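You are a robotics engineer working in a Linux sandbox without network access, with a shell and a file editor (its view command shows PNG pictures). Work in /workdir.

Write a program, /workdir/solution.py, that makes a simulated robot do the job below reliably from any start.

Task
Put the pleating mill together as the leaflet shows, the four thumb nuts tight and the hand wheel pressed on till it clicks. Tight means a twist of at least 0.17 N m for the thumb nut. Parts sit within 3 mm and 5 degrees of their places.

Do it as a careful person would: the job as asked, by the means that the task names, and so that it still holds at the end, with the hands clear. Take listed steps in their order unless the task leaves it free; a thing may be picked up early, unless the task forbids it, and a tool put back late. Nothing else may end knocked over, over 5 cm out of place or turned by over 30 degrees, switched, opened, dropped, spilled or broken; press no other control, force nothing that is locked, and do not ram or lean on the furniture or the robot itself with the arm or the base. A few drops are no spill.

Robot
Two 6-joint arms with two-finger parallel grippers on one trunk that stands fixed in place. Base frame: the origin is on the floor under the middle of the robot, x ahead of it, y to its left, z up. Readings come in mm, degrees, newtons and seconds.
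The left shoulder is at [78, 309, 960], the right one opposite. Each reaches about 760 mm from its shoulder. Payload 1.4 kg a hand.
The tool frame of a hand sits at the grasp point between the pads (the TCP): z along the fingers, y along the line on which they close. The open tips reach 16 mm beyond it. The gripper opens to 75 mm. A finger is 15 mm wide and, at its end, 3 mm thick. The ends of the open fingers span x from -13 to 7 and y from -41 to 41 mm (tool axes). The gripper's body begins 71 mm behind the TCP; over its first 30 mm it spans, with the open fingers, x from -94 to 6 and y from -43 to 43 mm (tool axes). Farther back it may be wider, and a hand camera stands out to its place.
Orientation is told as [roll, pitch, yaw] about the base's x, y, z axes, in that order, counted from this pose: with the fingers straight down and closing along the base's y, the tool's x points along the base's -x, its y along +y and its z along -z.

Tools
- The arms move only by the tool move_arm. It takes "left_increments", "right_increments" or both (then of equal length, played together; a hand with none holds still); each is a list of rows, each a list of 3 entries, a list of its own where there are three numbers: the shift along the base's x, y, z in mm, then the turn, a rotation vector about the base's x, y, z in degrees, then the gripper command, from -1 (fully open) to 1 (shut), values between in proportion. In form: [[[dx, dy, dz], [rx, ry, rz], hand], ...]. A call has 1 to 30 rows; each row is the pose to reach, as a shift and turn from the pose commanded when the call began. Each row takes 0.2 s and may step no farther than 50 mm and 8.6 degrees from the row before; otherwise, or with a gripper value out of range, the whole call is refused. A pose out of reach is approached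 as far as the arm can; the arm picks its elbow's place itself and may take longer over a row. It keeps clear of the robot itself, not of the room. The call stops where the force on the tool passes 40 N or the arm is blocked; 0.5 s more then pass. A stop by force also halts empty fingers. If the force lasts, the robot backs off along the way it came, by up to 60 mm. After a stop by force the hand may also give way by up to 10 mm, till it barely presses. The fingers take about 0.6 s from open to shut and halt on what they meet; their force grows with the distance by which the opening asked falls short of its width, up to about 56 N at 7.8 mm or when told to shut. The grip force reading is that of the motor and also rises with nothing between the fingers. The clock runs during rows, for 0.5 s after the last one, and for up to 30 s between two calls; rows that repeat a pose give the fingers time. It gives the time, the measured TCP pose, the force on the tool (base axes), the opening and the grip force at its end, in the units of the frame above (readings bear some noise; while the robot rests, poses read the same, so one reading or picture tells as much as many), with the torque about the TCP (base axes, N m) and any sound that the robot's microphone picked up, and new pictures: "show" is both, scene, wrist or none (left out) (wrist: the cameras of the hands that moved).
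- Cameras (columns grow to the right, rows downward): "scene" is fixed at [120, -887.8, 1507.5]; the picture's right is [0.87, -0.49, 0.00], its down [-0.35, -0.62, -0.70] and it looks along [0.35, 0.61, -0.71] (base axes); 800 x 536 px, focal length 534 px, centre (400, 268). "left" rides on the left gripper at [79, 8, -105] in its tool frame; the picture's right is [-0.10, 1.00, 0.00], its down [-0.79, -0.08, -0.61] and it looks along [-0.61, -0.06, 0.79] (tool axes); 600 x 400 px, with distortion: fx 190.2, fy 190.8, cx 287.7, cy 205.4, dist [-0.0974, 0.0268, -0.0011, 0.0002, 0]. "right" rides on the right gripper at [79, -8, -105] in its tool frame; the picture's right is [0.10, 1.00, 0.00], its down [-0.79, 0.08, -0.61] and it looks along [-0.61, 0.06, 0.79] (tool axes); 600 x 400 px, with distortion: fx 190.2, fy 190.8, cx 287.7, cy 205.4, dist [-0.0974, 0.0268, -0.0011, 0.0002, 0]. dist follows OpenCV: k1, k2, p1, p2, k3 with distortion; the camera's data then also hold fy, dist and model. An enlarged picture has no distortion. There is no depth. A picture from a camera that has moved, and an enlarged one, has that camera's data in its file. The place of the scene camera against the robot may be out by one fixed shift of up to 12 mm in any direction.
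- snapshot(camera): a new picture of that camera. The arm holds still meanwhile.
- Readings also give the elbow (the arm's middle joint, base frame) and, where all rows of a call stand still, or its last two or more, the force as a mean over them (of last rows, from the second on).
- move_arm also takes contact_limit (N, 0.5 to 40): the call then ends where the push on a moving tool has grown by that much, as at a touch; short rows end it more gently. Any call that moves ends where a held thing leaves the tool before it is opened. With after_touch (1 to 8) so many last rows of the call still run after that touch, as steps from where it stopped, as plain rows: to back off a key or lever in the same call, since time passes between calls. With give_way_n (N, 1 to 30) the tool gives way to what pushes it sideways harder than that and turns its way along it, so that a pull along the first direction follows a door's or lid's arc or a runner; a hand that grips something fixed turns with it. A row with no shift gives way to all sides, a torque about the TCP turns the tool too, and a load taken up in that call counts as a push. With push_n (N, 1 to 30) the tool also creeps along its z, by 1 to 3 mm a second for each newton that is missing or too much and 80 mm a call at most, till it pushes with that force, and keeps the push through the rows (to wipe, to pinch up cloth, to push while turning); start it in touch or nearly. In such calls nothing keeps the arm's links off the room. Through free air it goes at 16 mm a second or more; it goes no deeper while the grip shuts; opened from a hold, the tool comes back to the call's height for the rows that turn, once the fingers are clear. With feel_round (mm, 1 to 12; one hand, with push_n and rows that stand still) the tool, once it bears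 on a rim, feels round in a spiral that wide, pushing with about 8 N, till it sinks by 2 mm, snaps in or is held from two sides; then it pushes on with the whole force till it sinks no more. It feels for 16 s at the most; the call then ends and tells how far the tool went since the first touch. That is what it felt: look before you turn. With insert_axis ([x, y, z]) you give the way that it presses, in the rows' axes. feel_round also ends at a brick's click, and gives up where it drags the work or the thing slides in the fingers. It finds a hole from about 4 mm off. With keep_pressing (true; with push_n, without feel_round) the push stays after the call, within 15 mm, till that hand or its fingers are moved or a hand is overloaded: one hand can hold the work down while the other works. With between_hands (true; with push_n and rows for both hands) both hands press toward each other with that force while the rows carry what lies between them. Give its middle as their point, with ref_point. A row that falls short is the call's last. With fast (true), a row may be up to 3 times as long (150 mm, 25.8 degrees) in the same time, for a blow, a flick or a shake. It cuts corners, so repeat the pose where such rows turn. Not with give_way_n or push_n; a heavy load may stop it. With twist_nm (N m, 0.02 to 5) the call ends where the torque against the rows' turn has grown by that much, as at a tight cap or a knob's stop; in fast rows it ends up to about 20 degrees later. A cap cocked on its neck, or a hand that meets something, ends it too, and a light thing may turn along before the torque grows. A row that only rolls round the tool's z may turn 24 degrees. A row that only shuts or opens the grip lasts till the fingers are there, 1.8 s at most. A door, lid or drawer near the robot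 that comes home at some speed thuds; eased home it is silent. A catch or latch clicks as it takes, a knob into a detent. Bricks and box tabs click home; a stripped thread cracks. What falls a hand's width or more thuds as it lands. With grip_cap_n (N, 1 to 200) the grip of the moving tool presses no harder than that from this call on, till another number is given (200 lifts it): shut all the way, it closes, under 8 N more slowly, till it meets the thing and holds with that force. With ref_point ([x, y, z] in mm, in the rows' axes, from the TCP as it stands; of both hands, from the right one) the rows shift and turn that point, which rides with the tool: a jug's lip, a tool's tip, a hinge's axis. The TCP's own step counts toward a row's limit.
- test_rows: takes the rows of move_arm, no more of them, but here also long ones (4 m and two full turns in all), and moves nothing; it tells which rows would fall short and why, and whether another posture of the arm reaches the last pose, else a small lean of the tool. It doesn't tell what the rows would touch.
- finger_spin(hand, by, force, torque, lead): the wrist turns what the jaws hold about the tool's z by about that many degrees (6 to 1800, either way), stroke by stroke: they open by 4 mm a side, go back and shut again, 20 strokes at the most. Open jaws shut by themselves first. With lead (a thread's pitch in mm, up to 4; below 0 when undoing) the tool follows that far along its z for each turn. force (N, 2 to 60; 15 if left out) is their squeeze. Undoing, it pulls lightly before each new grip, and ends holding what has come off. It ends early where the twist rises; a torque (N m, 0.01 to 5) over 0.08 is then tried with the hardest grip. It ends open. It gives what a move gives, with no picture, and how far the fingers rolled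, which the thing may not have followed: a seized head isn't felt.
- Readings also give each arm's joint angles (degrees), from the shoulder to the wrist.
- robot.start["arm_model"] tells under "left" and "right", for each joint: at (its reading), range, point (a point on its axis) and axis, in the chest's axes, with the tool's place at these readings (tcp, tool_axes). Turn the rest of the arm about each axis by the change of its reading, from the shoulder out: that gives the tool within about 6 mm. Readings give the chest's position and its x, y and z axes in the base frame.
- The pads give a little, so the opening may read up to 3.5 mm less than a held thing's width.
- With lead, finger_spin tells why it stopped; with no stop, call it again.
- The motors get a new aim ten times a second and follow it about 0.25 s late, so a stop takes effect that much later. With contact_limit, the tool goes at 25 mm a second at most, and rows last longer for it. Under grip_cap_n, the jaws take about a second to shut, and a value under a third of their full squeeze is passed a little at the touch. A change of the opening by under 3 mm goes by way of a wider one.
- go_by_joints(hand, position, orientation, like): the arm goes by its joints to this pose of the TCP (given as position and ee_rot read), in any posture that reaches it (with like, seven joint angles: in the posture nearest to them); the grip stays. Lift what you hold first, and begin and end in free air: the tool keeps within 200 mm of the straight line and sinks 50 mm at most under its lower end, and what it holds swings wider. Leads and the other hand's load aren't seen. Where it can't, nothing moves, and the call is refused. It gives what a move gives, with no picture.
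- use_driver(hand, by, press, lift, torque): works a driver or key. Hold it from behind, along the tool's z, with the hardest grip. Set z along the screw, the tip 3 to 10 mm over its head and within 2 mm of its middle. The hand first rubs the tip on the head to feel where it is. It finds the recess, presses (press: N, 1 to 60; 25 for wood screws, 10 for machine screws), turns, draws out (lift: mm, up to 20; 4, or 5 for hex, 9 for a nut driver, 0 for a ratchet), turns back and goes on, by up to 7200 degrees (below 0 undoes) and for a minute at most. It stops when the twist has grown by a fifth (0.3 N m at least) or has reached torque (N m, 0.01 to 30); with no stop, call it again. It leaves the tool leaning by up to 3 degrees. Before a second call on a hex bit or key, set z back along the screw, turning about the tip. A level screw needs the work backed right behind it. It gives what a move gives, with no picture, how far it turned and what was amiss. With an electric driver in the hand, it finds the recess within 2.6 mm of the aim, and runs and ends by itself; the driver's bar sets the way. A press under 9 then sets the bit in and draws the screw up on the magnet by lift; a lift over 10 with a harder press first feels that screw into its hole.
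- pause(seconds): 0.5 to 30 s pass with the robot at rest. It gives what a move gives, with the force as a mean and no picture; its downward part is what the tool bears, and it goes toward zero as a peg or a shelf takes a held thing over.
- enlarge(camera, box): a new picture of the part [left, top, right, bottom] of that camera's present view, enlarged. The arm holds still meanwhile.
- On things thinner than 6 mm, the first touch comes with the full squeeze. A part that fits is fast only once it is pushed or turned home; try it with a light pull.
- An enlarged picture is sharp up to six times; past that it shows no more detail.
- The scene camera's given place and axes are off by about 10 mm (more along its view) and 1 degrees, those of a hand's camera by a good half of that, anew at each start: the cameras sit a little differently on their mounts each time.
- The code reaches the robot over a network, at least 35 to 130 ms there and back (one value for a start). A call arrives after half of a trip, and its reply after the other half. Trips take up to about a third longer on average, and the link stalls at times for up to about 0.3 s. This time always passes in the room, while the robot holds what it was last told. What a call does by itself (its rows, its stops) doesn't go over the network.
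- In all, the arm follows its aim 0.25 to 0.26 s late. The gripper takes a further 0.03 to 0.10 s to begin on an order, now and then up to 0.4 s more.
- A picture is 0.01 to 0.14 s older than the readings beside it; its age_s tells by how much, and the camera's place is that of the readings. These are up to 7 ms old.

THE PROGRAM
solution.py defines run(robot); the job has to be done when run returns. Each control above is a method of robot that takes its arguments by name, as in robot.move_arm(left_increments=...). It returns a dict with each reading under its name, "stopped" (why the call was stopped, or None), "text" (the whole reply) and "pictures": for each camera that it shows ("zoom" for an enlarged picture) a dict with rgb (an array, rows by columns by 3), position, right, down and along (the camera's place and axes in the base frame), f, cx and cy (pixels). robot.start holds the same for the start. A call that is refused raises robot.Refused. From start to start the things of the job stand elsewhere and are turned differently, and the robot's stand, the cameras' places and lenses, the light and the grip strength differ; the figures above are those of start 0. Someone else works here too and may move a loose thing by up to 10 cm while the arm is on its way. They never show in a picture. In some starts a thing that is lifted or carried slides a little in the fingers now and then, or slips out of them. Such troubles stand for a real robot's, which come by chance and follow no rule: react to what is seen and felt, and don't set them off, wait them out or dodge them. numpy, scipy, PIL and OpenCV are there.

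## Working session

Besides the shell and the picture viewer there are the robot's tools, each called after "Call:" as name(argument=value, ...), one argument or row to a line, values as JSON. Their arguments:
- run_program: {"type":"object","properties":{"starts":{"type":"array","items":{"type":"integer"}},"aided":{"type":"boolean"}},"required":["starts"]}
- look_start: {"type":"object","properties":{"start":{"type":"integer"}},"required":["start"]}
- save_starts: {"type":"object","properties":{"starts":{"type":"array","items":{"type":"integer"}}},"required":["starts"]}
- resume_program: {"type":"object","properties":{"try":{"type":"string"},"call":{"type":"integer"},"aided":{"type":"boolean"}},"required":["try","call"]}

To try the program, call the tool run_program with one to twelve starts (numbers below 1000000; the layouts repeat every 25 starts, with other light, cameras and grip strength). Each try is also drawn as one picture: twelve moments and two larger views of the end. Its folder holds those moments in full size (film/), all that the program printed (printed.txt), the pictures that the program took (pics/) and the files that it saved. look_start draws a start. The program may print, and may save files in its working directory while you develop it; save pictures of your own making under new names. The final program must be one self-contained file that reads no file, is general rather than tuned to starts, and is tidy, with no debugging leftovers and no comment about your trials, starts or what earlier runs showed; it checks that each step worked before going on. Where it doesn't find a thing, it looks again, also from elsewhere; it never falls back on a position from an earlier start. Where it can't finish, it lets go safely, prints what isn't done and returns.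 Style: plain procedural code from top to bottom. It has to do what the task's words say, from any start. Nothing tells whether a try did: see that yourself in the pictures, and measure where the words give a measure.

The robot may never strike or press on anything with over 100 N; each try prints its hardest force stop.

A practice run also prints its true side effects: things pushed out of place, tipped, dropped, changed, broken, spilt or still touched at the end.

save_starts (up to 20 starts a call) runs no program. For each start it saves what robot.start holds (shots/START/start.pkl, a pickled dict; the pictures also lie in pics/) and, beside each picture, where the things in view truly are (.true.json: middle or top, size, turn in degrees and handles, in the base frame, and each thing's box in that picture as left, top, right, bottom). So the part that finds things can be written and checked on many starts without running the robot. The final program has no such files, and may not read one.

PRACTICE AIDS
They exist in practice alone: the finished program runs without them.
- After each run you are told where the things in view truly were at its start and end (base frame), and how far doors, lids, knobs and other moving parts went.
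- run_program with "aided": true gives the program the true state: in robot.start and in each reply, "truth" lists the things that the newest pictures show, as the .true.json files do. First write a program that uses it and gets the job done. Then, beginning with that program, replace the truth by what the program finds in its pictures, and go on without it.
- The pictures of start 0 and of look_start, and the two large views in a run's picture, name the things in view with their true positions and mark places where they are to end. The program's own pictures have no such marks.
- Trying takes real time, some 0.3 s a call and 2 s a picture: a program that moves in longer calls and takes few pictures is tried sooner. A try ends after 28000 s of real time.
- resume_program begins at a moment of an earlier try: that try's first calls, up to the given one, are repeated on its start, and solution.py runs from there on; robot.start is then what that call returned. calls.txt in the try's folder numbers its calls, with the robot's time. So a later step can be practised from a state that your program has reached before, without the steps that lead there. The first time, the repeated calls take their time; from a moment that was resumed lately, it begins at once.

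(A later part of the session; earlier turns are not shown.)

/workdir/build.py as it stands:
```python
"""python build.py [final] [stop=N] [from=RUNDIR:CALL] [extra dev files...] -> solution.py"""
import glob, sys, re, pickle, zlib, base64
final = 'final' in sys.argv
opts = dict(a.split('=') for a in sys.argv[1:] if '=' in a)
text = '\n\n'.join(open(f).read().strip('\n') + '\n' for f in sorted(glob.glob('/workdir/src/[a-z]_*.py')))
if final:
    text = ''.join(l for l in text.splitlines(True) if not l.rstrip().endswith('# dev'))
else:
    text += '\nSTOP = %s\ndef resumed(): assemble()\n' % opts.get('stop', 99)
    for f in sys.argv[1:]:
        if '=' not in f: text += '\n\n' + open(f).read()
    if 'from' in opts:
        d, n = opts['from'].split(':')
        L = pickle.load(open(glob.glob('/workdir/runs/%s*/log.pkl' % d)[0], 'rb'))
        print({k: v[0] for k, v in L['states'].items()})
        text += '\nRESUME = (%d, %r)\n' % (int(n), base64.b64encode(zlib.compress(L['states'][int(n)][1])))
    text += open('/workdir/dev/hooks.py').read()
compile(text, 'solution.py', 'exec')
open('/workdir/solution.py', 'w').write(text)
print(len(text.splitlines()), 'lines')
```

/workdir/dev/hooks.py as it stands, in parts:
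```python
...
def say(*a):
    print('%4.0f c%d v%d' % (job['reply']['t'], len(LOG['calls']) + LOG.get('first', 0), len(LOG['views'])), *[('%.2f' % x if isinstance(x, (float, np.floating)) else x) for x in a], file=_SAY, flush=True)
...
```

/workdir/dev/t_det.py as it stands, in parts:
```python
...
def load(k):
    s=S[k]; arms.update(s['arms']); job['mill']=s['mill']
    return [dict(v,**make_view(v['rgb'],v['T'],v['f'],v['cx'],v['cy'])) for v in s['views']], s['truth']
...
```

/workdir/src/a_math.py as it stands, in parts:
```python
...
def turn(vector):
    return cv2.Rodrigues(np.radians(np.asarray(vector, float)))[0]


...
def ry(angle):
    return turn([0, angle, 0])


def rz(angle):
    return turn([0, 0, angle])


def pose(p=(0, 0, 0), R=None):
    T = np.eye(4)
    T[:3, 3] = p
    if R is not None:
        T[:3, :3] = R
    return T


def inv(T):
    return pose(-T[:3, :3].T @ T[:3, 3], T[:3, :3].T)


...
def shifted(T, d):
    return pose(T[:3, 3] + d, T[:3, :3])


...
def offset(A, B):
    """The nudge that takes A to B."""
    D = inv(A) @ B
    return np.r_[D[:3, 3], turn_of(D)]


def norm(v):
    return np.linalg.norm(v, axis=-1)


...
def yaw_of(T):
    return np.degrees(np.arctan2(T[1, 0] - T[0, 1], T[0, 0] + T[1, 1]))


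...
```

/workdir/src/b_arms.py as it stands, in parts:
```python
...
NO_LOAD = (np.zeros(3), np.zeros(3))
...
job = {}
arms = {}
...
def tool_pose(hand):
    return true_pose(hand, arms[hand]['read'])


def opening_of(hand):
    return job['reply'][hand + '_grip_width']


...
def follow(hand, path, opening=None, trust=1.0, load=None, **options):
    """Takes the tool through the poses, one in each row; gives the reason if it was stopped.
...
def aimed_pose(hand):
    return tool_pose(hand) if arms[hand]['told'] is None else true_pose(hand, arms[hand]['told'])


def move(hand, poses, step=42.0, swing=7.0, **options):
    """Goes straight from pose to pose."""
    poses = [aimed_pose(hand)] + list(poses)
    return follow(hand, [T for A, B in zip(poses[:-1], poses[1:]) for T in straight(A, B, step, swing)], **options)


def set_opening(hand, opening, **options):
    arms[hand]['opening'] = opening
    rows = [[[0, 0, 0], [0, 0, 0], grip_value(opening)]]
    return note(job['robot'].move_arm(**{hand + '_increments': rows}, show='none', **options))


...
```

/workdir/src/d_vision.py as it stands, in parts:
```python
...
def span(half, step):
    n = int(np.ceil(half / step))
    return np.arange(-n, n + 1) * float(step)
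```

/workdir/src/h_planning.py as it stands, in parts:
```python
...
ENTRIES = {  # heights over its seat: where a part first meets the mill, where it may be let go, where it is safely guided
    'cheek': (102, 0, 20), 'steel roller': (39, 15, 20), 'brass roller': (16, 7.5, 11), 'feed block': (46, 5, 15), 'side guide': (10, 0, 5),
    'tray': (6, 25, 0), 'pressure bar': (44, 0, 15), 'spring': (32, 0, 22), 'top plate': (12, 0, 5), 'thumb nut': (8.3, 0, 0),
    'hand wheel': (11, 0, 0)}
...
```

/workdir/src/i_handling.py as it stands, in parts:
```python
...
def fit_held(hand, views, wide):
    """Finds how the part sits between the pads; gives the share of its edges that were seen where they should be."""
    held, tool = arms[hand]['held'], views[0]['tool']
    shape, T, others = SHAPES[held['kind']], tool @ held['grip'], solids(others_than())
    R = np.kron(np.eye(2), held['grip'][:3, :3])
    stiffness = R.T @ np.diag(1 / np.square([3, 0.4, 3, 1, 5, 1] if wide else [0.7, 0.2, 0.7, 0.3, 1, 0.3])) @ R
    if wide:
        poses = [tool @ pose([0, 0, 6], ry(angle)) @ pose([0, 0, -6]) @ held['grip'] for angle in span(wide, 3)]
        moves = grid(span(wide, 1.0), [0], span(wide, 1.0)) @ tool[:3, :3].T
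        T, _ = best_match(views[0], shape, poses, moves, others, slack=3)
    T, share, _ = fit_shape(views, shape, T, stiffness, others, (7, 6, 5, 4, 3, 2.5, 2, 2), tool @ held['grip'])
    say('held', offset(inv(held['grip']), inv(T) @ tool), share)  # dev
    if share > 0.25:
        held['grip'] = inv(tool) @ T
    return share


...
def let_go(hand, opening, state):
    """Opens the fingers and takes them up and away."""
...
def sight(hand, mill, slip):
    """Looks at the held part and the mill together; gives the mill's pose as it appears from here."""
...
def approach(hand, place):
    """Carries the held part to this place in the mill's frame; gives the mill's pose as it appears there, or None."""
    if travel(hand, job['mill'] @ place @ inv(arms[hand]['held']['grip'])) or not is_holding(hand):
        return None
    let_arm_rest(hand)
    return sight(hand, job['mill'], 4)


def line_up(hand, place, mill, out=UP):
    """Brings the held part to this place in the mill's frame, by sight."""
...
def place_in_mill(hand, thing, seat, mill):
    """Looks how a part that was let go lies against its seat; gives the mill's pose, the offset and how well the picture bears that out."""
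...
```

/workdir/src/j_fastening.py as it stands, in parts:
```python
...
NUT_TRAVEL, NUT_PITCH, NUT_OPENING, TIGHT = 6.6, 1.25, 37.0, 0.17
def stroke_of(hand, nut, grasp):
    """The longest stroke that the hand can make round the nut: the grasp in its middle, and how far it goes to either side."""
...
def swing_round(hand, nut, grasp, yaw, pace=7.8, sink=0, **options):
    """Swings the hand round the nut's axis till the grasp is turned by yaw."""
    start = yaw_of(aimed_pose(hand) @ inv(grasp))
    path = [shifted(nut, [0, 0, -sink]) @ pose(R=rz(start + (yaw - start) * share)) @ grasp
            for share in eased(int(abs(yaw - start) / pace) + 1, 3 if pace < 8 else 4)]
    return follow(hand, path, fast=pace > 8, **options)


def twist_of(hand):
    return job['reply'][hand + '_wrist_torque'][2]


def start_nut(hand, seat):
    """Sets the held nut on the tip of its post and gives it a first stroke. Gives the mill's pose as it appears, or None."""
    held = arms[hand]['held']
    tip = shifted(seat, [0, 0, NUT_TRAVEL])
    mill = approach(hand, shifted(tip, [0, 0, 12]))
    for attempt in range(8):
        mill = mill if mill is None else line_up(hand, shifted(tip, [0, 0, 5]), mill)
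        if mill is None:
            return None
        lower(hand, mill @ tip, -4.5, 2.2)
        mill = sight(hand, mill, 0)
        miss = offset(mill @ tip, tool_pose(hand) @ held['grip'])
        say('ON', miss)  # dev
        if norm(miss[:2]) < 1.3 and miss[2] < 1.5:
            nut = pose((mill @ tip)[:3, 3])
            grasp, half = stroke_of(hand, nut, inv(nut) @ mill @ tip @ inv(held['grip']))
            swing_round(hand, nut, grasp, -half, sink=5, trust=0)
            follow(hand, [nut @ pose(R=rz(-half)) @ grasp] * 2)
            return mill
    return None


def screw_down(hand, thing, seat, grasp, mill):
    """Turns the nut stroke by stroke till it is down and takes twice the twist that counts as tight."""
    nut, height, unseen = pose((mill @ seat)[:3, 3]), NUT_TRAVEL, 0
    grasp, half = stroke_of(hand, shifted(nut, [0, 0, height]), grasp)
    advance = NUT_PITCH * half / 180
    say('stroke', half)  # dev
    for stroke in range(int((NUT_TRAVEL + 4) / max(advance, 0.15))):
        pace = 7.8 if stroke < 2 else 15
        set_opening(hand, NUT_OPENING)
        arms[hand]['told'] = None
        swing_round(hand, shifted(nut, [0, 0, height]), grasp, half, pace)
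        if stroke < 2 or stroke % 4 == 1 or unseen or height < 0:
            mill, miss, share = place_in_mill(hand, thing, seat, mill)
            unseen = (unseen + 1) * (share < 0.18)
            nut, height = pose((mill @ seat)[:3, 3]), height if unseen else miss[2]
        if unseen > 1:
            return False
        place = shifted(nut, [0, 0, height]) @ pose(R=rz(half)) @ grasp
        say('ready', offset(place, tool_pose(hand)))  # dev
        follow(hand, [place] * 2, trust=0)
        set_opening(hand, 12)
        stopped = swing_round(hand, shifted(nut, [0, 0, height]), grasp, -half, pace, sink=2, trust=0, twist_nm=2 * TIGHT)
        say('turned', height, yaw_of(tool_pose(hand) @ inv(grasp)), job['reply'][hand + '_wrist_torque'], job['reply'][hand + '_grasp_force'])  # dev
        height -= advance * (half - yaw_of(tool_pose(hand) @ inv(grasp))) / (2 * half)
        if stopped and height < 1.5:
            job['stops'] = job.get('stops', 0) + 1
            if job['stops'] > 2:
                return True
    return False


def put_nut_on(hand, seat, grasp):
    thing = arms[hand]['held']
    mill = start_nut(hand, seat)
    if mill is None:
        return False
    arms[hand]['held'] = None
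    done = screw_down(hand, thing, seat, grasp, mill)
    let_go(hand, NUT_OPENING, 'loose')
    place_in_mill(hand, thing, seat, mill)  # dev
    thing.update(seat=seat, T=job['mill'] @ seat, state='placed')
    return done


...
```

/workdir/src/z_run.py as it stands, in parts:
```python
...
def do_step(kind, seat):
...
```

```bash
cd /workdir && cut -c1-220 runs/027_start29/say.txt
```

```text
 824 c484 v0 PLAN hand wheel right True 2.27 40.60 [ 0.   -9.4   5.44] [(array([ 498.17, -222.66,  752.43]), 36, 61), (array([505.03, -55.15, 759.88]), 40, 101)] [np.float64(60.6), np.float64(48.6)]
 831 c487 v1 recheck hand wheel [-0.7  -1.2  -0.68 -0.03 -0.    4.29] 0.50 [0.5  0.95 1.  ]
 834 c488 v1   down [-0.   -0.67  1.29] 0.67
 834 c489 v2 recheck hand wheel [ 0.48  1.78 -1.86  0.04 -0.    0.04] 0.51 [0.51 0.92 1.  ]
 837 c490 v2   down [-1.07 -0.85 -0.61] 1.37
 839 c491 v2   down [ 1.02 -0.69 -2.83] 1.23
 841 c492 v2   down [-0.26  1.64 -0.55] 1.66
 844 c493 v2   down [ 0.33 -0.11  0.77] 0.35
 846 c494 v2 at grasp [ 1.24 -0.16 -0.99  0.01  0.07  0.07] [-1.6, 0.4, 1.8]
 847 c495 v2 shut 40.40 51.00
 849 c496 v2 lifted [-2.57  1.27 24.26]
 849 c497 v3 held [-1.85 -0.1   1.77 -0.08  4.5  -0.11] 0.44
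 853 c500 v5 held [ 0.62 -0.23 -0.76  0.23 -1.17  0.38] 0.42
 853 c500 v5 mill [-1.01 -3.09 -0.47 -1.52  0.44  0.28] 0.46 [-0.03  0.03 -0.19] 0.34 191
 856 c501 v5   down [ 0.53 -1.06  0.15] 0.54
 856 c503 v7 held [ 0.08 -0.04 -0.09  0.01 -0.11  0.02] 0.43
 856 c503 v7 mill [-0.13 -1.    0.4  -0.62 -0.12  0.16] 0.39 [ 0.07  0.21 -0.12] 0.35 169
 856 c503 v7 line up [ 0.41 -0.22 -1.24  0.35  0.43  0.  ] 1.44
 859 c504 v7   down [-0.88  0.69  0.2 ] 0.89
 861 c505 v7   down [ 0.07 -0.24 -1.27] 1.27
 864 c506 v7   down [-0.01  1.01 -0.61] 0.66
 866 c509 v9 held [-0.   -0.    0.02  0.02 -0.08  0.03] 0.45
 866 c509 v9 mill [-0.48  0.92  0.58 -0.22  0.13  0.41] 0.36 [-0.07  0.03 -0.02] 0.39 160
 866 c509 v9 WHEEL [-1.06 -3.89 -1.33 -0.46  0.19 -0.7 ] [-1.6, -2.0, -1.0]
 869 c510 v9   down [-0.67 -1.4   1.57] 1.74
 869 c512 v11 held [ 0.01 -0.01 -0.04  0.01 -0.06  0.02] 0.42
 869 c512 v11 mill [-0.14 -0.84 -0.82 -0.3   0.05  0.05] 0.35 [ 0.03  0.01 -0.02] 0.38 178
 869 c512 v11 line up [-0.68 -0.73  1.85  0.11 -0.22  0.18] 2.07
 872 c513 v11   down [ 0.84 -0.33 -1.73] 2.03
 874 c514 v11   down [-0.54  0.28  1.3 ] 1.42
 876 c515 v11   down [-0.04  1.01 -0.9 ] 0.95
 878 c518 v13 held [0.   0.01 0.04 0.02 0.02 0.03] 0.43
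 878 c518 v13 mill [-0.07  1.12  0.11  0.2   0.09  0.1 ] 0.36 [ 0.06 -0.05  0.01] 0.38 157
 878 c518 v13 WHEEL [-0.92 -0.25 -1.58 -0.16  0.42 -0.11] [-3.8, -2.4, 2.0]
 881 c519 v13   down [1.06 0.58 1.45] 1.85
 881 c521 v15 held [ 0.01  0.02 -0.03  0.01  0.06  0.02] 0.45
 881 c521 v15 mill [ 0.66 -0.27 -0.49 -0.07 -0.26 -0.56] 0.39 [ 0.12 -0.01 -0.16] 0.41 180
 881 c521 v15 line up [ 1.35  0.76  1.83 -0.1   0.01  0.58] 2.30
 884 c522 v15   down [-1.48 -0.48 -1.37] 2.11
 886 c523 v15   down [-0.28 -1.15  1.2 ] 1.23
 889 c524 v15   down [-0.19 -1.15 -0.6 ] 0.67
 891 c527 v17 held [-0.02 -0.    0.03  0.02 -0.    0.03] 0.45
 891 c527 v17 mill [-0.04  0.46  0.45 -0.   -0.17 -0.07] 0.35 [-0.1   0.06 -0.05] 0.40 163
 891 c527 v17 WHEEL [-0.4  -5.29 -0.26 -0.57  0.79 -0.28] [-1.7, -0.9, 0.6]
 892 c528 v17 press 2 [-0.78  2.95 -0.55 -0.15  0.93 -0.35] [-1.5, -2.0, -1.3] [0.1, -0.04, 0.05] 
 894 c529 v17 press 4 [-0.26  4.12 -0.21 -0.15  0.93 -0.25] [1.0, -3.8, -0.7] [0.05, -0.01, 0.01] 
 894 c530 v17 press 6 [-0.74  5.09 -0.06 -0.08  1.02 -0.3 ] [-1.8, -6.5, -0.3] [0.08, -0.15, -0.01] 
 896 c531 v17 press 8 [-0.62  6.23  0.18  0.25  0.9  -0.12] [-0.5, -6.0, -0.5] [0.11, -0.07, -0.05] 
 896 c532 v17 press 10 [-0.57  7.42  0.32  0.44  0.93 -0.23] [-2.7, -10.6, 0.4] [0.22, -0.19, 0.08] 
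 898 c533 v17 press 12 [-0.56  8.19  0.94  0.46  0.85 -0.09] [-3.1, -11.5, 0.0] [0.18, -0.18, 0.01] 
 899 c534 v17 press 14 [-0.55  9.19  1.49  0.66  0.88  0.  ] [-0.7, -13.0, -0.2] [0.0, -0.12, -0.01] 
 899 c535 v17 !! move_arm stopped in row 2 (right hand): the arm was blocked (hand on something outside); the commanded pose is now the measured one None
 900 c535 v17 STOPPED stopped in row 2 (right hand): the arm was blocked (hand on something outside); the commanded pose is now the measured one
 900 c535 v17 press 16 [-0.27  0.96 -0.95 -1.22  1.03 -0.84] [1.6, 0.2, 0.1] [-0.06, 0.02, -0.07] 
 901 c536 v17 press 18 [-1.78  3.36  1.19  0.44  0.16  0.49] [2.4, -1.4, -3.3] [0.02, -0.04, 0.01] 
 901 c537 v17 !! move_arm None snap
 902 c537 v17 press 20 [-1.65  5.05  3.55  1.09 -0.58  0.72] [3.1, -2.2, -4.0] [0.18, -0.14, -0.06] snap
 903 c538 v17 press 22 [-1.78  5.7   5.82  1.37 -0.96  0.83] [4.9, -3.5, -4.6] [0.1, -0.02, -0.08] snap
 904 c539 v17 press 24 [-2.    6.56  7.67  1.6  -1.51  1.04] [4.3, -5.7, -6.5] [0.1, -0.09, -0.16] snap
 905 c540 v17 press 26 [-2.05  7.1   9.62  1.72 -2.01  1.32] [8.8, -4.7, -7.8] [-0.18, 0.03, -0.32] snap
 906 c541 v17 press 28 [-2.2   7.92 10.99  2.07 -3.05  1.6 ] [8.3, -5.0, -9.1] [-0.2, -0.1, -0.39] snap
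 907 c542 v17 press 30 [-2.14  8.35 13.7   2.11 -3.91  2.16] [10.1, -6.4, -8.7] [-0.13, -0.04, -0.27] snap
 909 c545 v17 !! move_arm None pop
 912 c546 v17 opened [ 24.16 -65.5  -17.17]
 915 c549 v19 mill [0.85 1.05 0.43 1.23 0.12 0.04] 0.41 [-0.24  0.05 -0.15] 0.42 143
 915 c549 v19 SITS hand wheel [ 0.   -1.47  0.01 -0.   -0.    0.  ] 0.07 76
 915 c549 v19 RESULT False
```

View /workdir/runs/027_start29/film.png

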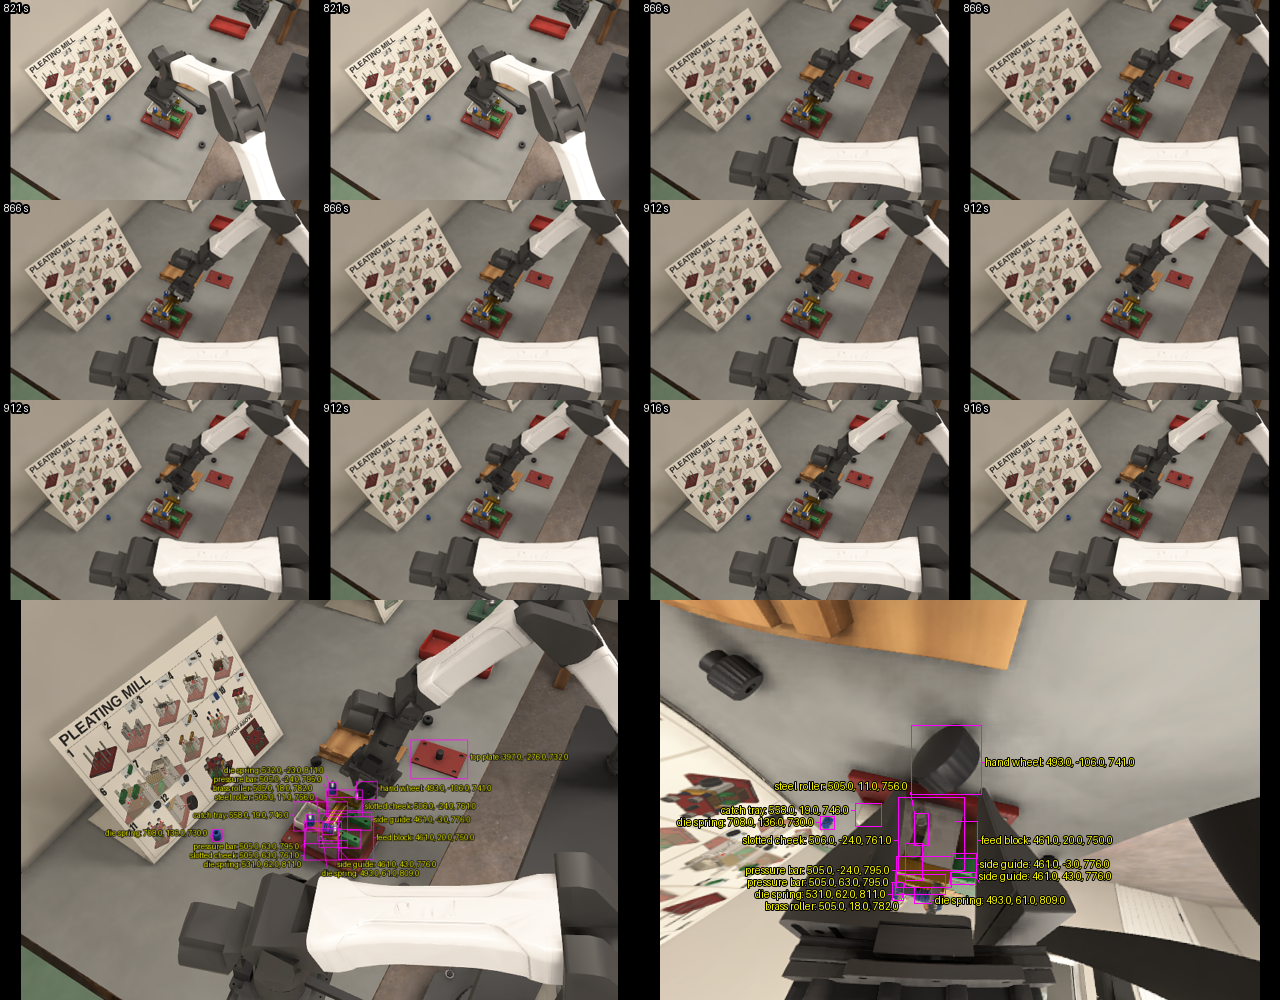

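```bash
cd /workdir && python dev/show.py 027 5 11 15 17 raw && cat dev/show.py
```

```text
"""python dev/show.py RUN n n n ... [raw] : views with the last fits drawn (v numbers as in say.txt, i.e. 1-based)"""
exec(open('/workdir/dev/dv.py').read())
d=glob.glob('/workdir/runs/%s*'%sys.argv[1])[0]; L=load_run(d); ims=[]
for a in sys.argv[2:]:
    if not a.isdigit(): continue
    v=get_view(L,int(a)-1); last={}
    for name,T,s,T0 in v.get('fits',[]): last[name]=T
    img=draw(v,[] if 'raw' in sys.argv else [(SHAPES[k],T) for k,T in last.items()],sc=2)
    cv2.putText(img,a,(8,40),0,1.3,(255,0,0),3); ims.append(img)
n=len(ims); save(ims,1 if n==1 else 2 if n<=4 else 3,W=(1000,660) if n==1 else (660,440) if n<=4 else (480,320))
```

View /workdir/pics/m.png

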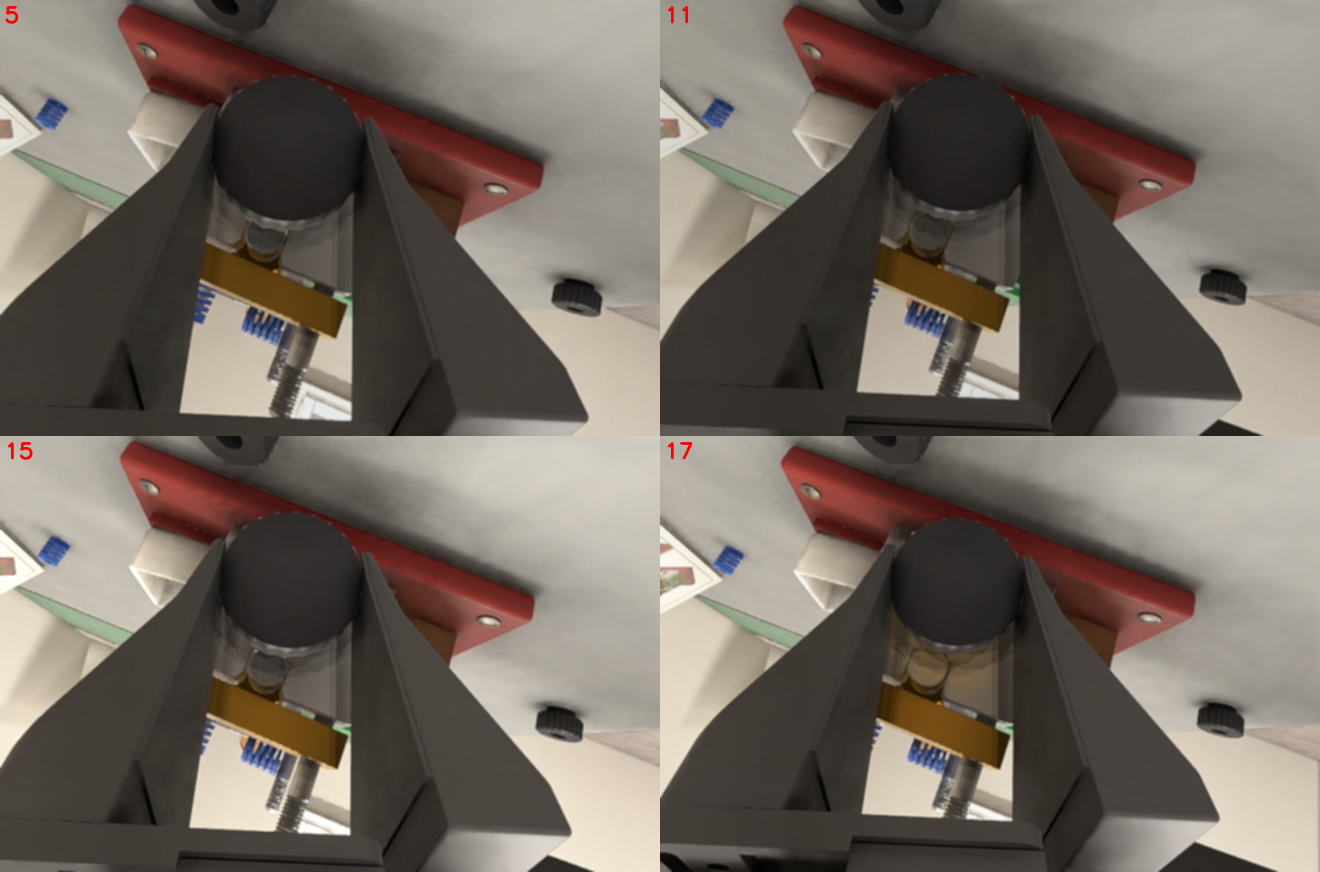

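```bash
cd /workdir && python dev/show.py 027 1 2 3 16 && cat dev/dv.py
```

```text
import sys, pickle, glob, time
import numpy as np
np.set_printoptions(precision=2,suppress=True,linewidth=200)
for f in sorted(glob.glob('/workdir/src/[a-y]_*.py')): exec(compile(open(f).read(),f,'exec'))
from PIL import Image
def picview(p,T=None):
    if T is None:
        R=np.c_[p['right'],p['down'],p['along']]; u,_,v=np.linalg.svd(R); T=pose(p['position'],u@v)
    return make_view(p['rgb'],T,p['f'],p['cx'],p['cy'])
def draw(view,items,others=(),sc=2,img=None):
    if img is None: img=cv2.resize(view['rgb'],None,fx=sc,fy=sc,interpolation=cv2.INTER_CUBIC)
    for i,(sh,T) in enumerate(items):
        k=seen_edges(view,sh,T,list(others)+[it for j,it in enumerate(items) if j!=i])
        if not len(k): continue
        _,px,_=outline(view,sh['edges'][k],T)
        for u in (px+.5)*sc-.5: cv2.circle(img,(int(u[0]*16),int(u[1]*16)),14,[(0,255,0),(255,255,0),(0,255,255),(255,0,255)][i%4],-1,cv2.LINE_AA,4)
    return img
def crop(img,view,sh,T,sc=2,m=15):
    u=(project(view,apply(T,sh['corners']))+.5)*sc
    a=np.maximum(u.min(0)-m,0).astype(int); b=(u.max(0)+m).astype(int); return img[a[1]:max(b[1],a[1]+2),a[0]:max(b[0],a[0]+2)]
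def save(ims,cols=2,out='/workdir/pics/m.png',W=None):
    ims=[m for m in ims if m.size]
    if W: ims=[cv2.resize(m,None,fx=min(W[0]/m.shape[1],W[1]/m.shape[0]),fy=min(W[0]/m.shape[1],W[1]/m.shape[0]),interpolation=cv2.INTER_AREA) for m in ims]
    w=max(m.shape[1] for m in ims);h=max(m.shape[0] for m in ims)
    O=np.zeros((h*((len(ims)+cols-1)//cols),w*cols,3),'u1')
    for i,m in enumerate(ims): O[i//cols*h:i//cols*h+m.shape[0],i%cols*w:i%cols*w+m.shape[1]]=m
    Image.fromarray(O).save(out)
def fit_geo(build,G,names,obs,iters=5,reach=(4,3,2.5,2,2),spread=(20,20,20,10,10,10),verbose=True):
    """obs: list of [view,T,others]"""
    G=dict(G)
    for it in range(iters):
        rc=reach[min(it,len(reach)-1)]
        sh=build(G); dsh=[build({**G,n:G[n]+1e-3}) for n in names]
        A=np.eye(len(names))*1.0; b=np.zeros(len(names)); ss=[]
        for o in obs:
            v,T,others=o
            T,s,n=fit_shape([v],sh,T,np.array(spread,float),others,reaches=(rc,rc,rc)); o[1]=T; ss.append(s)
            k=seen_edges(v,sh,T,others)
            if len(k)<10: continue
            P,px,nr=outline(v,sh['edges'][k],T); gap,w=find_edges(v,px,nr,rc); w=w/(1+(gap/(.35*rc))**2)**2
            J=pixel_rates(v,P,nr,T)
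            D=np.array([np.sum((outline(v,d['edges'][k],T)[1]-px)*nr,1)/1e-3 if len(d['edges'])==len(sh['edges']) else 0*gap for d in dsh]).T
            H=J.T@(J*w[:,None])+np.diag(1/np.square(spread)); Pm=lambda X: X-J@np.linalg.solve(H,J.T@(X*(w[:,None] if X.ndim>1 else w)))
            D2=Pm(D); A+=D2.T@(D2*w[:,None]); b+=D2.T@(w*gap)
        d=np.linalg.solve(A,b)*1.3
        for n,x in zip(names,d): G[n]+=x
        if verbose and (it==iters-1): print('share %.3f'%np.mean(ss),{n:round(float(G[n]),2) for n in names})
    return G
def load_run(d):
    """returns LOG with views holding pictures; installs arms/job"""
    L=pickle.load(open(d+'/log.pkl','rb'))
    if 'arms' in L: arms.update(L['arms']); job.update(L['job'])
    else:
        a,j=pickle.loads(L['states'][max(L['states'])][1]); arms.update(a); job.update(j)
    L['files']=sorted(glob.glob(d+'/pics/*_zoom.png'),key=lambda f:int(f.split('/')[-1].split('_')[0]))[-len(L['views']):]
    return L
def get_view(L,n,fresh=False):
    m=L['views'][n]; v=dict(m); v.update(make_view(np.array(Image.open(L['files'][n]).convert('RGB')),m['T'],m['f'],m['cx'],m['cy']))
    if fresh: return refresh(v)
    v['hand']=finger_things(v['tool'],v['opening'])+[(GRIPPER_BODY,v['tool'])]
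    return v

def recal(L):
    """recalibrate an old log under the present model"""
    for h in HANDS:
        arms[h]['errors']=np.r_[arms[h]['errors'][:16],0,0,0]; arms[h]['shift']=np.zeros(3)
    job['sightings']=[s for s in job['sightings'] if joints_for(s[0],chain(s[0],s[1])[0])[1]>22 or s[0]=='left']
    calibrate(); calibrate()
```

View /workdir/pics/m.png

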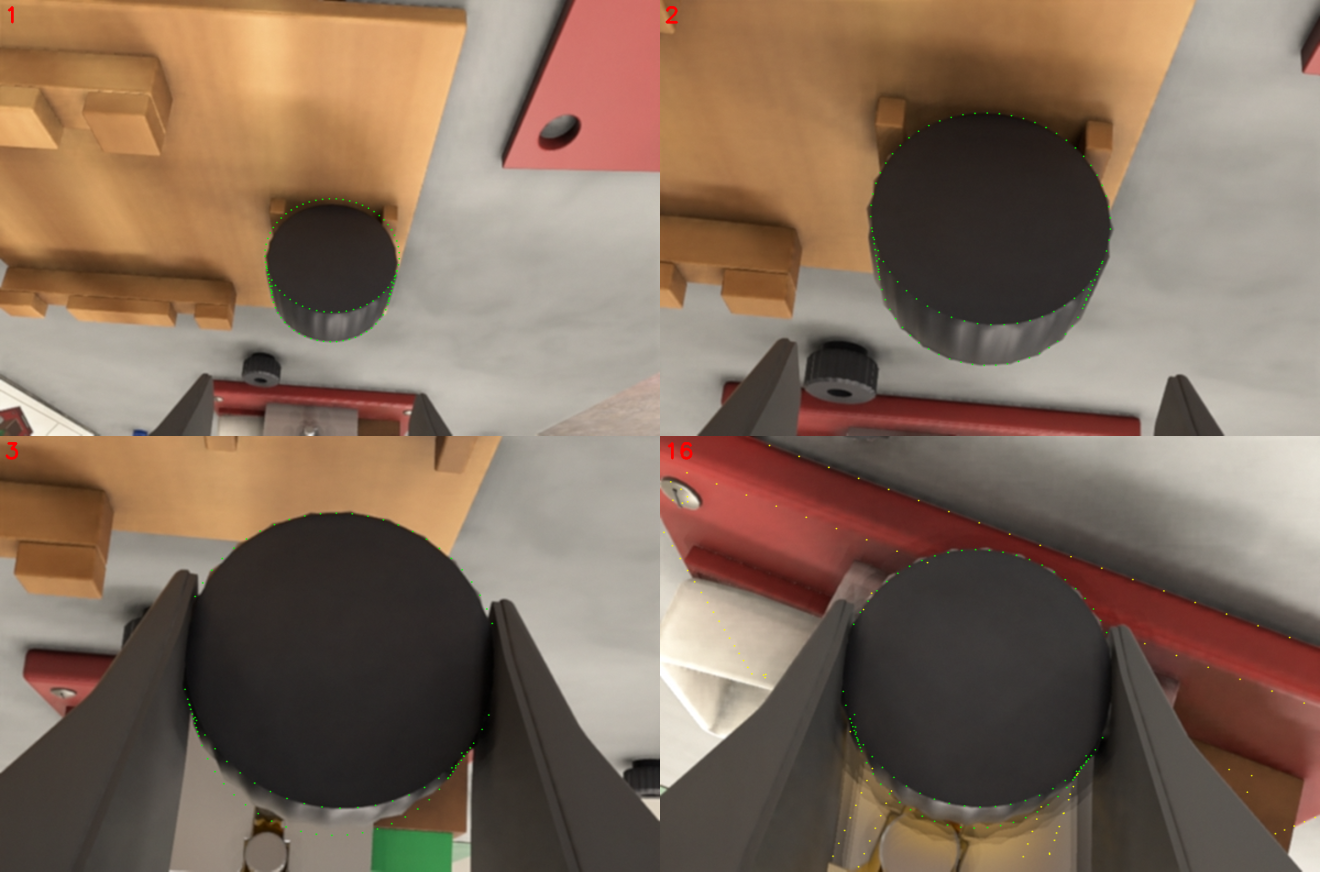

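```bash
cd /workdir && python - <<'EOF'
import re
s=open('src/i_handling.py').read()
s=s.replace("""    stiffness = R.T @ np.diag(1 / np.square([3, 0.4, 3, 1, 5, 1] if wide else [0.7, 0.2, 0.7, 0.3, 1, 0.3])) @ R
    if wide:
        poses = [tool @ pose([0, 0, 6], ry(angle)) @ pose([0, 0, -6]) @ held['grip'] for angle in span(wide, 3)]
""","""    swivel = 0.0 if held['kind'] == 'hand wheel' else 1.0
    stiffness = R.T @ np.diag(1 / np.square([3, 0.4, 3, 1, 0.2 + 5 * swivel, 1] if wide else [0.7, 0.2, 0.7, 0.3, 0.1 + swivel, 0.3])) @ R
    if wide:
        poses = [tool @ pose([0, 0, 6], ry(angle)) @ pose([0, 0, -6]) @ held['grip'] for angle in span(wide * swivel, 3)]
""")
open('src/i_handling.py','w').write(s)
EOF
cat > dev/x_w.py <<'EOF'
def press_wheel_on(hand, seat, opening):
    held, entry, out = arms[hand]['held'], ENTRIES['hand wheel'][0], -job['mill'][:3, 1]
    mill = approach(hand, shifted(seat, [0, -entry - 12, 7]))
    for aside in ([0, 0], [0, 0], [0, 1.2], [0, -1.2], [1.2, 0], [-1.2, 0], [0, 2.2], [0, -2.2]):
        mill = mill if mill is None else line_up(hand, shifted(seat, [aside[0], -entry - 4, aside[1]]), mill, out)
        if mill is None:
            return False
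        move(hand, [shifted(aimed_pose(hand), -out * (entry + 4))], 2.2, trust=0)
        mill = sight(hand, mill, 0)
        miss = offset(mill @ seat, tool_pose(hand) @ held['grip'])
        say('WHEEL', miss, job['reply'][hand + '_force'])  # dev
        if miss[1] > 3 - entry and norm(miss[::2]) < 3:
            break
    job['heard'] = ''
    wheel, grip = shifted(tool_pose(hand) @ held['grip'], out * miss[1]), held['grip']
    def tell(name):
        global mill_
        read = offset(mill @ seat, tool_pose(hand) @ grip)
        m = sight(hand, mill, 0)
        say(name, read, 'seen', offset(m @ seat, tool_pose(hand) @ held['grip']), job['reply'][hand + '_force'], job['heard'], [(t['name'][:5], t.get('middle')) for t in job['last'].get('truth') or [] if 'wheel' in t['name'] or 'steel' in t['name']])
    def push(force, leans):
        if follow(hand, [pose(wheel[:3, 3], turn(lean) @ wheel[:3, :3]) @ inv(grip) for lean in leans], trust=0, load=(force * out, grip[:3, 3])):
            arms[hand]['load'] = NO_LOAD
    for force in (2, 4, 6, 8, 10, 12):
        push(force, [np.zeros(3)] * 2)
        tell('press %d' % force)
        if job['heard']: break
    for force, lean in [(f, a * np.array(d)) for f, a in ((8, 3), (8, 6), (12, 3), (12, 6)) for d in ([1, 0, 0], [0, 0, 1], [-1, 0, 0], [0, 0, -1])]:
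        if job['heard']: break
        push(force, [lean] * 3)
        tell('rock %d %s' % (force, lean))
    for rest in np.linspace(norm(arms[hand]['load'][0]), 0, 4)[1:]:
        push(rest, [np.zeros(3)])
    tell('rest')
    let_go(hand, opening, 'held')
    place_in_mill(hand, held, seat, mill)
    return job['heard']
def resumed():
    say('RESULT', do_step('hand wheel', pose((0, -66, 23.7))))
EOF
python build.py from=022_start29:484 dev/x_w.py >/dev/null; python - <<'EOF'
import json,glob
f=sorted(glob.glob('/workdir/shots/*/pics/*scene.true.json'))[0]
print(str(json.load(open(f)))[:400])
EOF
```

```text
{'time_s': 0.0, 'things': [{'name': 'steel roller', 'centre': [501.0, -353.0, 743.0], 'size': [25.0, 25.0, 121.0], 'yaw': -16.0, 'tilt': 90, 'foot_top_z': [730.0, 756.0], 'box': [410, 276, 430, 328]}, {'name': 'brass roller', 'centre': [557.0, -366.0, 745.0], 'size': [25.0, 25.0, 106.0], 'yaw': -21.0, 'tilt': 90, 'foot_top_z': [732.0, 758.0], 'box': [439, 271, 460, 318]}, {'name': 'slotted cheek',
```

```bash
cd /workdir && sed -i "s/t.get('middle')/t.get('centre'), t.get('tilt'), t.get('yaw')/" dev/x_w.py && python build.py from=022_start29:484 dev/x_w.py >/dev/null
```

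```text
(no output)
```

Call:
resume_program(
  try="022_start29",
  call=484,
  aided=true,
)

```text
start 29: the program ran to its end; ended at 880 s after 43 calls; force stops 0; side effects: none; picture: runs/028_start29/film.png
truly, at the start (base frame, mm): steel roller middle [559.0, -219.0, 743.0], turned 6.0 degrees; brass roller middle [616.0, -211.0, 745.0], turned 1.0 degrees; slotted cheek middle [430.0, 259.0, 749.0], turned -82.0 degrees; pressure bar middle [433.0, 182.0, 726.0], turned 129.0 degrees; side guide middle [487.0, 322.0, 728.0], turned -118.0 degrees; slotted cheek middle [360.0, 14.0, 749.0], turned 106.0 degrees; pressure bar middle [610.0, 137.0, 726.0], turned 160.0 degrees; side guide middle [536.0, 205.0, 728.0], turned 15.0 degrees; feed block middle [596.0, 384.0, 738.0], turned 58.0 degrees; catch tray middle [644.0, -71.0, 731.0], turned 102.0 degrees; top plate middle [397.0, -276.0, 732.0], turned -177.0 degrees; die spring middle [436.0, 413.0, 730.0], turned -149.0 degrees; die spring middle [473.0, -93.0, 730.0], turned 159.0 degrees; die spring middle [708.0, 136.0, 730.0], turned -22.0 degrees; die spring middle [603.0, 205.0, 730.0], turned 70.0 degrees; hand wheel middle [496.0, -212.0, 747.0], turned 112.0 degrees
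truly, at the end (base frame, mm): steel roller middle [505.0, 14.0, 756.0], turned 0.0 degrees; brass roller middle [505.0, 19.0, 782.0], turned 180.0 degrees; slotted cheek middle [505.0, -24.0, 761.0], turned -90.0 degrees; pressure bar middle [505.0, 63.0, 795.0], turned 90.0 degrees; side guide middle [461.0, 43.0, 776.0], turned -90.0 degrees; slotted cheek middle [506.0, 63.0, 761.0], turned 90.0 degrees; pressure bar middle [505.0, -23.0, 798.0], turned 90.0 degrees; side guide middle [461.0, -3.0, 776.0], turned 90.0 degrees; feed block middle [461.0, 20.0, 750.0], turned 90.0 degrees; catch tray middle [558.0, 19.0, 746.0], turned 90.0 degrees; top plate middle [397.0, -276.0, 732.0], turned -177.0 degrees; die spring middle [532.0, 63.0, 811.0], turned -80.0 degrees; die spring middle [531.0, -23.0, 814.0], turned 120.0 degrees; die spring middle [708.0, 136.0, 730.0], turned -22.0 degrees; die spring middle [494.0, 60.0, 809.0], turned 96.0 degrees; hand wheel middle [505.0, -45.0, 756.0], turned 0.0 degrees
wall 113 cpu 11 views 19
```

```bash
cd /workdir && grep -v ' mill \| down ' runs/028_start29/say.txt | cut -c1-300
```

```text
 824 c484 v0 PLAN hand wheel right True 2.27 40.60 [ 0.   -9.4   5.44] [(array([ 498.17, -222.66,  752.43]), 36, 61), (array([505.03, -55.15, 759.88]), 40, 101)] [np.float64(60.6), np.float64(48.6)]
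 831 c487 v1 recheck hand wheel [-0.83 -1.22 -0.6  -0.03 -0.01  4.06] 0.47 [0.47 0.95 1.  ]
 834 c489 v2 recheck hand wheel [ 0.47  1.94 -2.15  0.04 -0.    0.11] 0.53 [0.53 0.9  1.  ]
 843 c493 v2 at grasp [ 0.51 -1.72 -0.96  0.23 -0.02 -0.3 ] [0.7, 0.6, 0.8]
 844 c494 v2 shut 40.70 51.00
 846 c495 v2 lifted [-2.67 -0.46 26.57]
 846 c496 v3 held [ 0.65 -0.13 -0.42 -0.1  -0.01 -0.14] 0.49
 851 c499 v5 held [-0.52  0.01  1.21 -0.12 -0.01 -0.17] 0.36
 854 c502 v7 held [-0.29 -0.07 -0.41  0.    0.01  0.  ] 0.38
 854 c502 v7 line up [ 3.21 -4.33  1.81  0.37 -0.54  0.52] 3.77
 866 c509 v9 held [ 0.05  0.01 -0.06  0.01  0.    0.02] 0.36
 866 c509 v9 WHEEL [-0.22 -0.25 -0.94  0.06 -0.25 -0.34] [-1.3, -1.1, 0.9]
 868 c512 v11 held [ 0.18 -0.03 -0.15  0.01  0.01  0.01] 0.38
 868 c512 v11 press 2 [-0.63  2.53  0.91  0.27 -0.2   0.05] seen [-0.69  2.06  0.47  0.34 -0.21 -0.06] [-1.4, -2.0, -1.1]  [('steel', [505.0, 13.0, 757.0], 89, -1.0), ('hand ', [505.0, -47.0, 758.0], 89, -2.0)]
 870 c515 v13 held [ 0.31  0.02 -0.28  0.01  0.01  0.02] 0.42
 870 c515 v13 press 4 [-0.58  4.25  1.2   0.61 -0.37  0.15] seen [ 0.11  2.56  0.8   0.42 -0.34  0.11] [-1.6, -3.5, -1.4]  [('steel', [505.0, 14.0, 756.0], 90, -1.0), ('hand ', [505.0, -46.0, 757.0], 89, -2.0)]
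 870 c516 v13 !! move_arm None snap
 872 c518 v15 held [ 0.08  0.01 -0.1   0.02  0.    0.02] 0.45
 872 c518 v15 press 6 [-0.57  5.92  1.29  0.63 -0.45  0.29] seen [ 0.15  3.6   0.43  1.01 -0.47 -0.04] [-0.2, -4.3, -2.6] snap [('steel', [505.0, 14.0, 757.0], 89, -1.0), ('hand ', [505.0, -45.0, 757.0], 89, -2.0)]
 876 c523 v17 held [ 0.07  0.   -0.05  0.02  0.    0.02] 0.45
 876 c523 v17 rest [ 0.9   1.37  0.06  0.3  -0.36 -0.17] seen [ 0.08  3.97  0.39  0.32 -0.31  0.16] [0.5, 1.2, -1.2] snap [('steel', [505.0, 14.0, 757.0], 89, -1.0), ('hand ', [505.0, -45.0, 757.0], 89, -2.0)]
 878 c524 v17 opened [1.02 0.87 0.26]
 880 c527 v19 SITS hand wheel [ 0.2   2.18 -0.14  0.05 -0.    0.  ] 0.37 105
 880 c527 v19 RESULT snap
```

```bash
cd /workdir
python - <<'EOF'
s=open('src/j_fastening.py').read()
a=s.index("def twist_of"); b=s.index("def start_nut")
s=s[:a]+s[b:]
a=s.index("def screw_down"); b=s.index("def put_nut_on")
s=s[:a]+'''def screw_down(hand, thing, seat, grasp, mill):
    """Turns the nut stroke by stroke till it is down and, gripped anew, stands up to twice the twist that counts as tight."""
    nut, height, unseen, firm = pose((mill @ seat)[:3, 3]), NUT_TRAVEL, 0, False
    grasp, half = stroke_of(hand, shifted(nut, [0, 0, height]), grasp)
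    advance = NUT_PITCH * half / 180
    say('stroke', half)  # dev
    for stroke in range(int((NUT_TRAVEL + 4) / max(advance, 0.15))):
        set_opening(hand, NUT_OPENING)
        arms[hand]['told'] = None
        swing_round(hand, shifted(nut, [0, 0, height]), grasp, half, 15)
        if stroke < 2 or stroke % 4 == 1 or unseen or firm:
            mill, miss, share = place_in_mill(hand, thing, seat, mill)
            unseen = (unseen + 1) * (share < 0.18)
            nut, height = pose((mill @ seat)[:3, 3]), height if unseen else miss[2]
        if unseen > 1:
            return False
        place = shifted(nut, [0, 0, height]) @ pose(R=rz(half)) @ grasp
        say('ready', offset(place, tool_pose(hand)))  # dev
        follow(hand, [place] * 2, trust=0)
        set_opening(hand, 12)
        pace = 3 if firm else 7.8 if stroke < 2 or height < advance + 0.5 else 15
        stopped = swing_round(hand, shifted(nut, [0, 0, height]), grasp, -half, pace, sink=2, trust=0, twist_nm=2 * TIGHT)
        turned = half - yaw_of(tool_pose(hand) @ inv(grasp))
        say('turned', height, turned, job['reply'][hand + '_wrist_torque'], job['reply'][hand + '_grasp_force'], opening_of(hand))  # dev
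        height -= NUT_PITCH * turned / 360
        if firm and stopped and turned < 20 and height < 1.5:
            return True
        firm = bool(stopped)
    return False


'''+s[b:]
a=s.index("def press_wheel_on")
s=s[:a]+'''def push_wheel(hand, wheel, force, lean):
    """Pushes the held wheel along its axis while leaning it a little."""
    grip = arms[hand]['held']['grip']
    if follow(hand, [pose(wheel[:3, 3], turn(lean) @ wheel[:3, :3]) @ inv(grip)] * 3, trust=0, load=(force * wheel[:3, 1] * -1, grip[:3, 3])):
        arms[hand]['load'] = NO_LOAD


def press_wheel_on(hand, seat, opening):
    """Slides the held wheel onto the stub and presses, harder and then rocking it, till it clicks."""
    held, entry, out = arms[hand]['held'], ENTRIES['hand wheel'][0], -job['mill'][:3, 1]
    mill = approach(hand, shifted(seat, [0, -entry - 12, 7]))
    for x, z in ([0, 0], [0, 0], [0, 1.2], [0, -1.2], [1.2, 0], [-1.2, 0], [0, 2.2], [0, -2.2]):
        mill = mill if mill is None else line_up(hand, shifted(seat, [x, -entry - 4, z]), mill, out)
        if mill is None:
            return False
        move(hand, [shifted(aimed_pose(hand), -out * (entry + 4))], 2.2, trust=0)
        mill = sight(hand, mill, 0)
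        miss = offset(mill @ seat, tool_pose(hand) @ held['grip'])
        say('WHEEL', miss, job['reply'][hand + '_force'])  # dev
        if miss[1] < 3 - entry or norm(miss[::2]) > 3:
            continue
        wheel, job['heard'] = shifted(tool_pose(hand) @ held['grip'], out * miss[1]), ''
        leans = [angle * np.array(axis) for angle in (3, 6) for axis in ([1, 0, 0], [0, 0, 1], [-1, 0, 0], [0, 0, -1])]
        for force, lean in [(force, np.zeros(3)) for force in (3, 5, 7, 9)] + [(force, lean) for force in (9, 12) for lean in leans]:
            push_wheel(hand, wheel, force, lean)
            clicked = 'snap' in job['heard'] or 'click' in job['heard']
            say('press', force, lean, offset(mill @ seat, tool_pose(hand) @ held['grip']), job['reply'][hand + '_force'], job['heard'])  # dev
            if clicked:
                break
        push_wheel(hand, wheel, norm(arms[hand]['load'][0]) / 2, np.zeros(3))
        push_wheel(hand, wheel, 0, np.zeros(3))
        if clicked:
            let_go(hand, opening, 'held')
            place_in_mill(hand, held, seat, mill)
            held.update(seat=seat, T=job['mill'] @ seat, state='placed')
            return True
    return False
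'''
s=s.replace("force * wheel[:3, 1] * -1","-force * wheel[:3, 1]")
open('src/j_fastening.py','w').write(s)
EOF
python build.py from=022_start29:484 stop=17 > /dev/null
```

```text
(no output)
```

Call:
resume_program(
  try="022_start29",
  call=484,
)

```text
start 29: the program ran to its end; ended at 1383 s after 330 calls; force stops 0; side effects: none; picture: runs/029_start29/film.png
truly, at the start (base frame, mm): steel roller middle [559.0, -219.0, 743.0], turned 6.0 degrees; brass roller middle [616.0, -211.0, 745.0], turned 1.0 degrees; slotted cheek middle [430.0, 259.0, 749.0], turned -82.0 degrees; pressure bar middle [433.0, 182.0, 726.0], turned 129.0 degrees; side guide middle [487.0, 322.0, 728.0], turned -118.0 degrees; slotted cheek middle [360.0, 14.0, 749.0], turned 106.0 degrees; pressure bar middle [610.0, 137.0, 726.0], turned 160.0 degrees; side guide middle [536.0, 205.0, 728.0], turned 15.0 degrees; feed block middle [596.0, 384.0, 738.0], turned 58.0 degrees; catch tray middle [644.0, -71.0, 731.0], turned 102.0 degrees; top plate middle [397.0, -276.0, 732.0], turned -177.0 degrees; die spring middle [436.0, 413.0, 730.0], turned -149.0 degrees; die spring middle [473.0, -93.0, 730.0], turned 159.0 degrees; die spring middle [708.0, 136.0, 730.0], turned -22.0 degrees; die spring middle [603.0, 205.0, 730.0], turned 70.0 degrees; hand wheel middle [496.0, -212.0, 747.0], turned 112.0 degrees
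truly, at the end (base frame, mm): steel roller middle [506.0, 13.0, 756.0], turned 0.0 degrees; brass roller middle [506.0, 19.0, 782.0], turned 180.0 degrees; slotted cheek middle [505.0, -24.0, 761.0], turned -90.0 degrees; pressure bar middle [505.0, 62.0, 795.0], turned 90.0 degrees; side guide middle [461.0, 43.0, 776.0], turned -90.0 degrees; slotted cheek middle [506.0, 63.0, 761.0], turned 90.0 degrees; pressure bar middle [505.0, -24.0, 795.0], turned 90.0 degrees; side guide middle [461.0, -3.0, 776.0], turned 90.0 degrees; feed block middle [461.0, 20.0, 750.0], turned 90.0 degrees; catch tray middle [558.0, 19.0, 746.0], turned 90.0 degrees; top plate middle [506.0, 19.0, 834.0], turned -90.0 degrees; die spring middle [532.0, 63.0, 811.0], turned -80.0 degrees; die spring middle [530.0, -23.0, 811.0], turned 121.0 degrees; die spring middle [479.0, -24.0, 811.0], turned 83.0 degrees; die spring middle [494.0, 60.0, 809.0], turned 96.0 degrees; hand wheel middle [497.0, -212.0, 747.0], turned 1.0 degrees
wall 742 cpu 51 views 82
```

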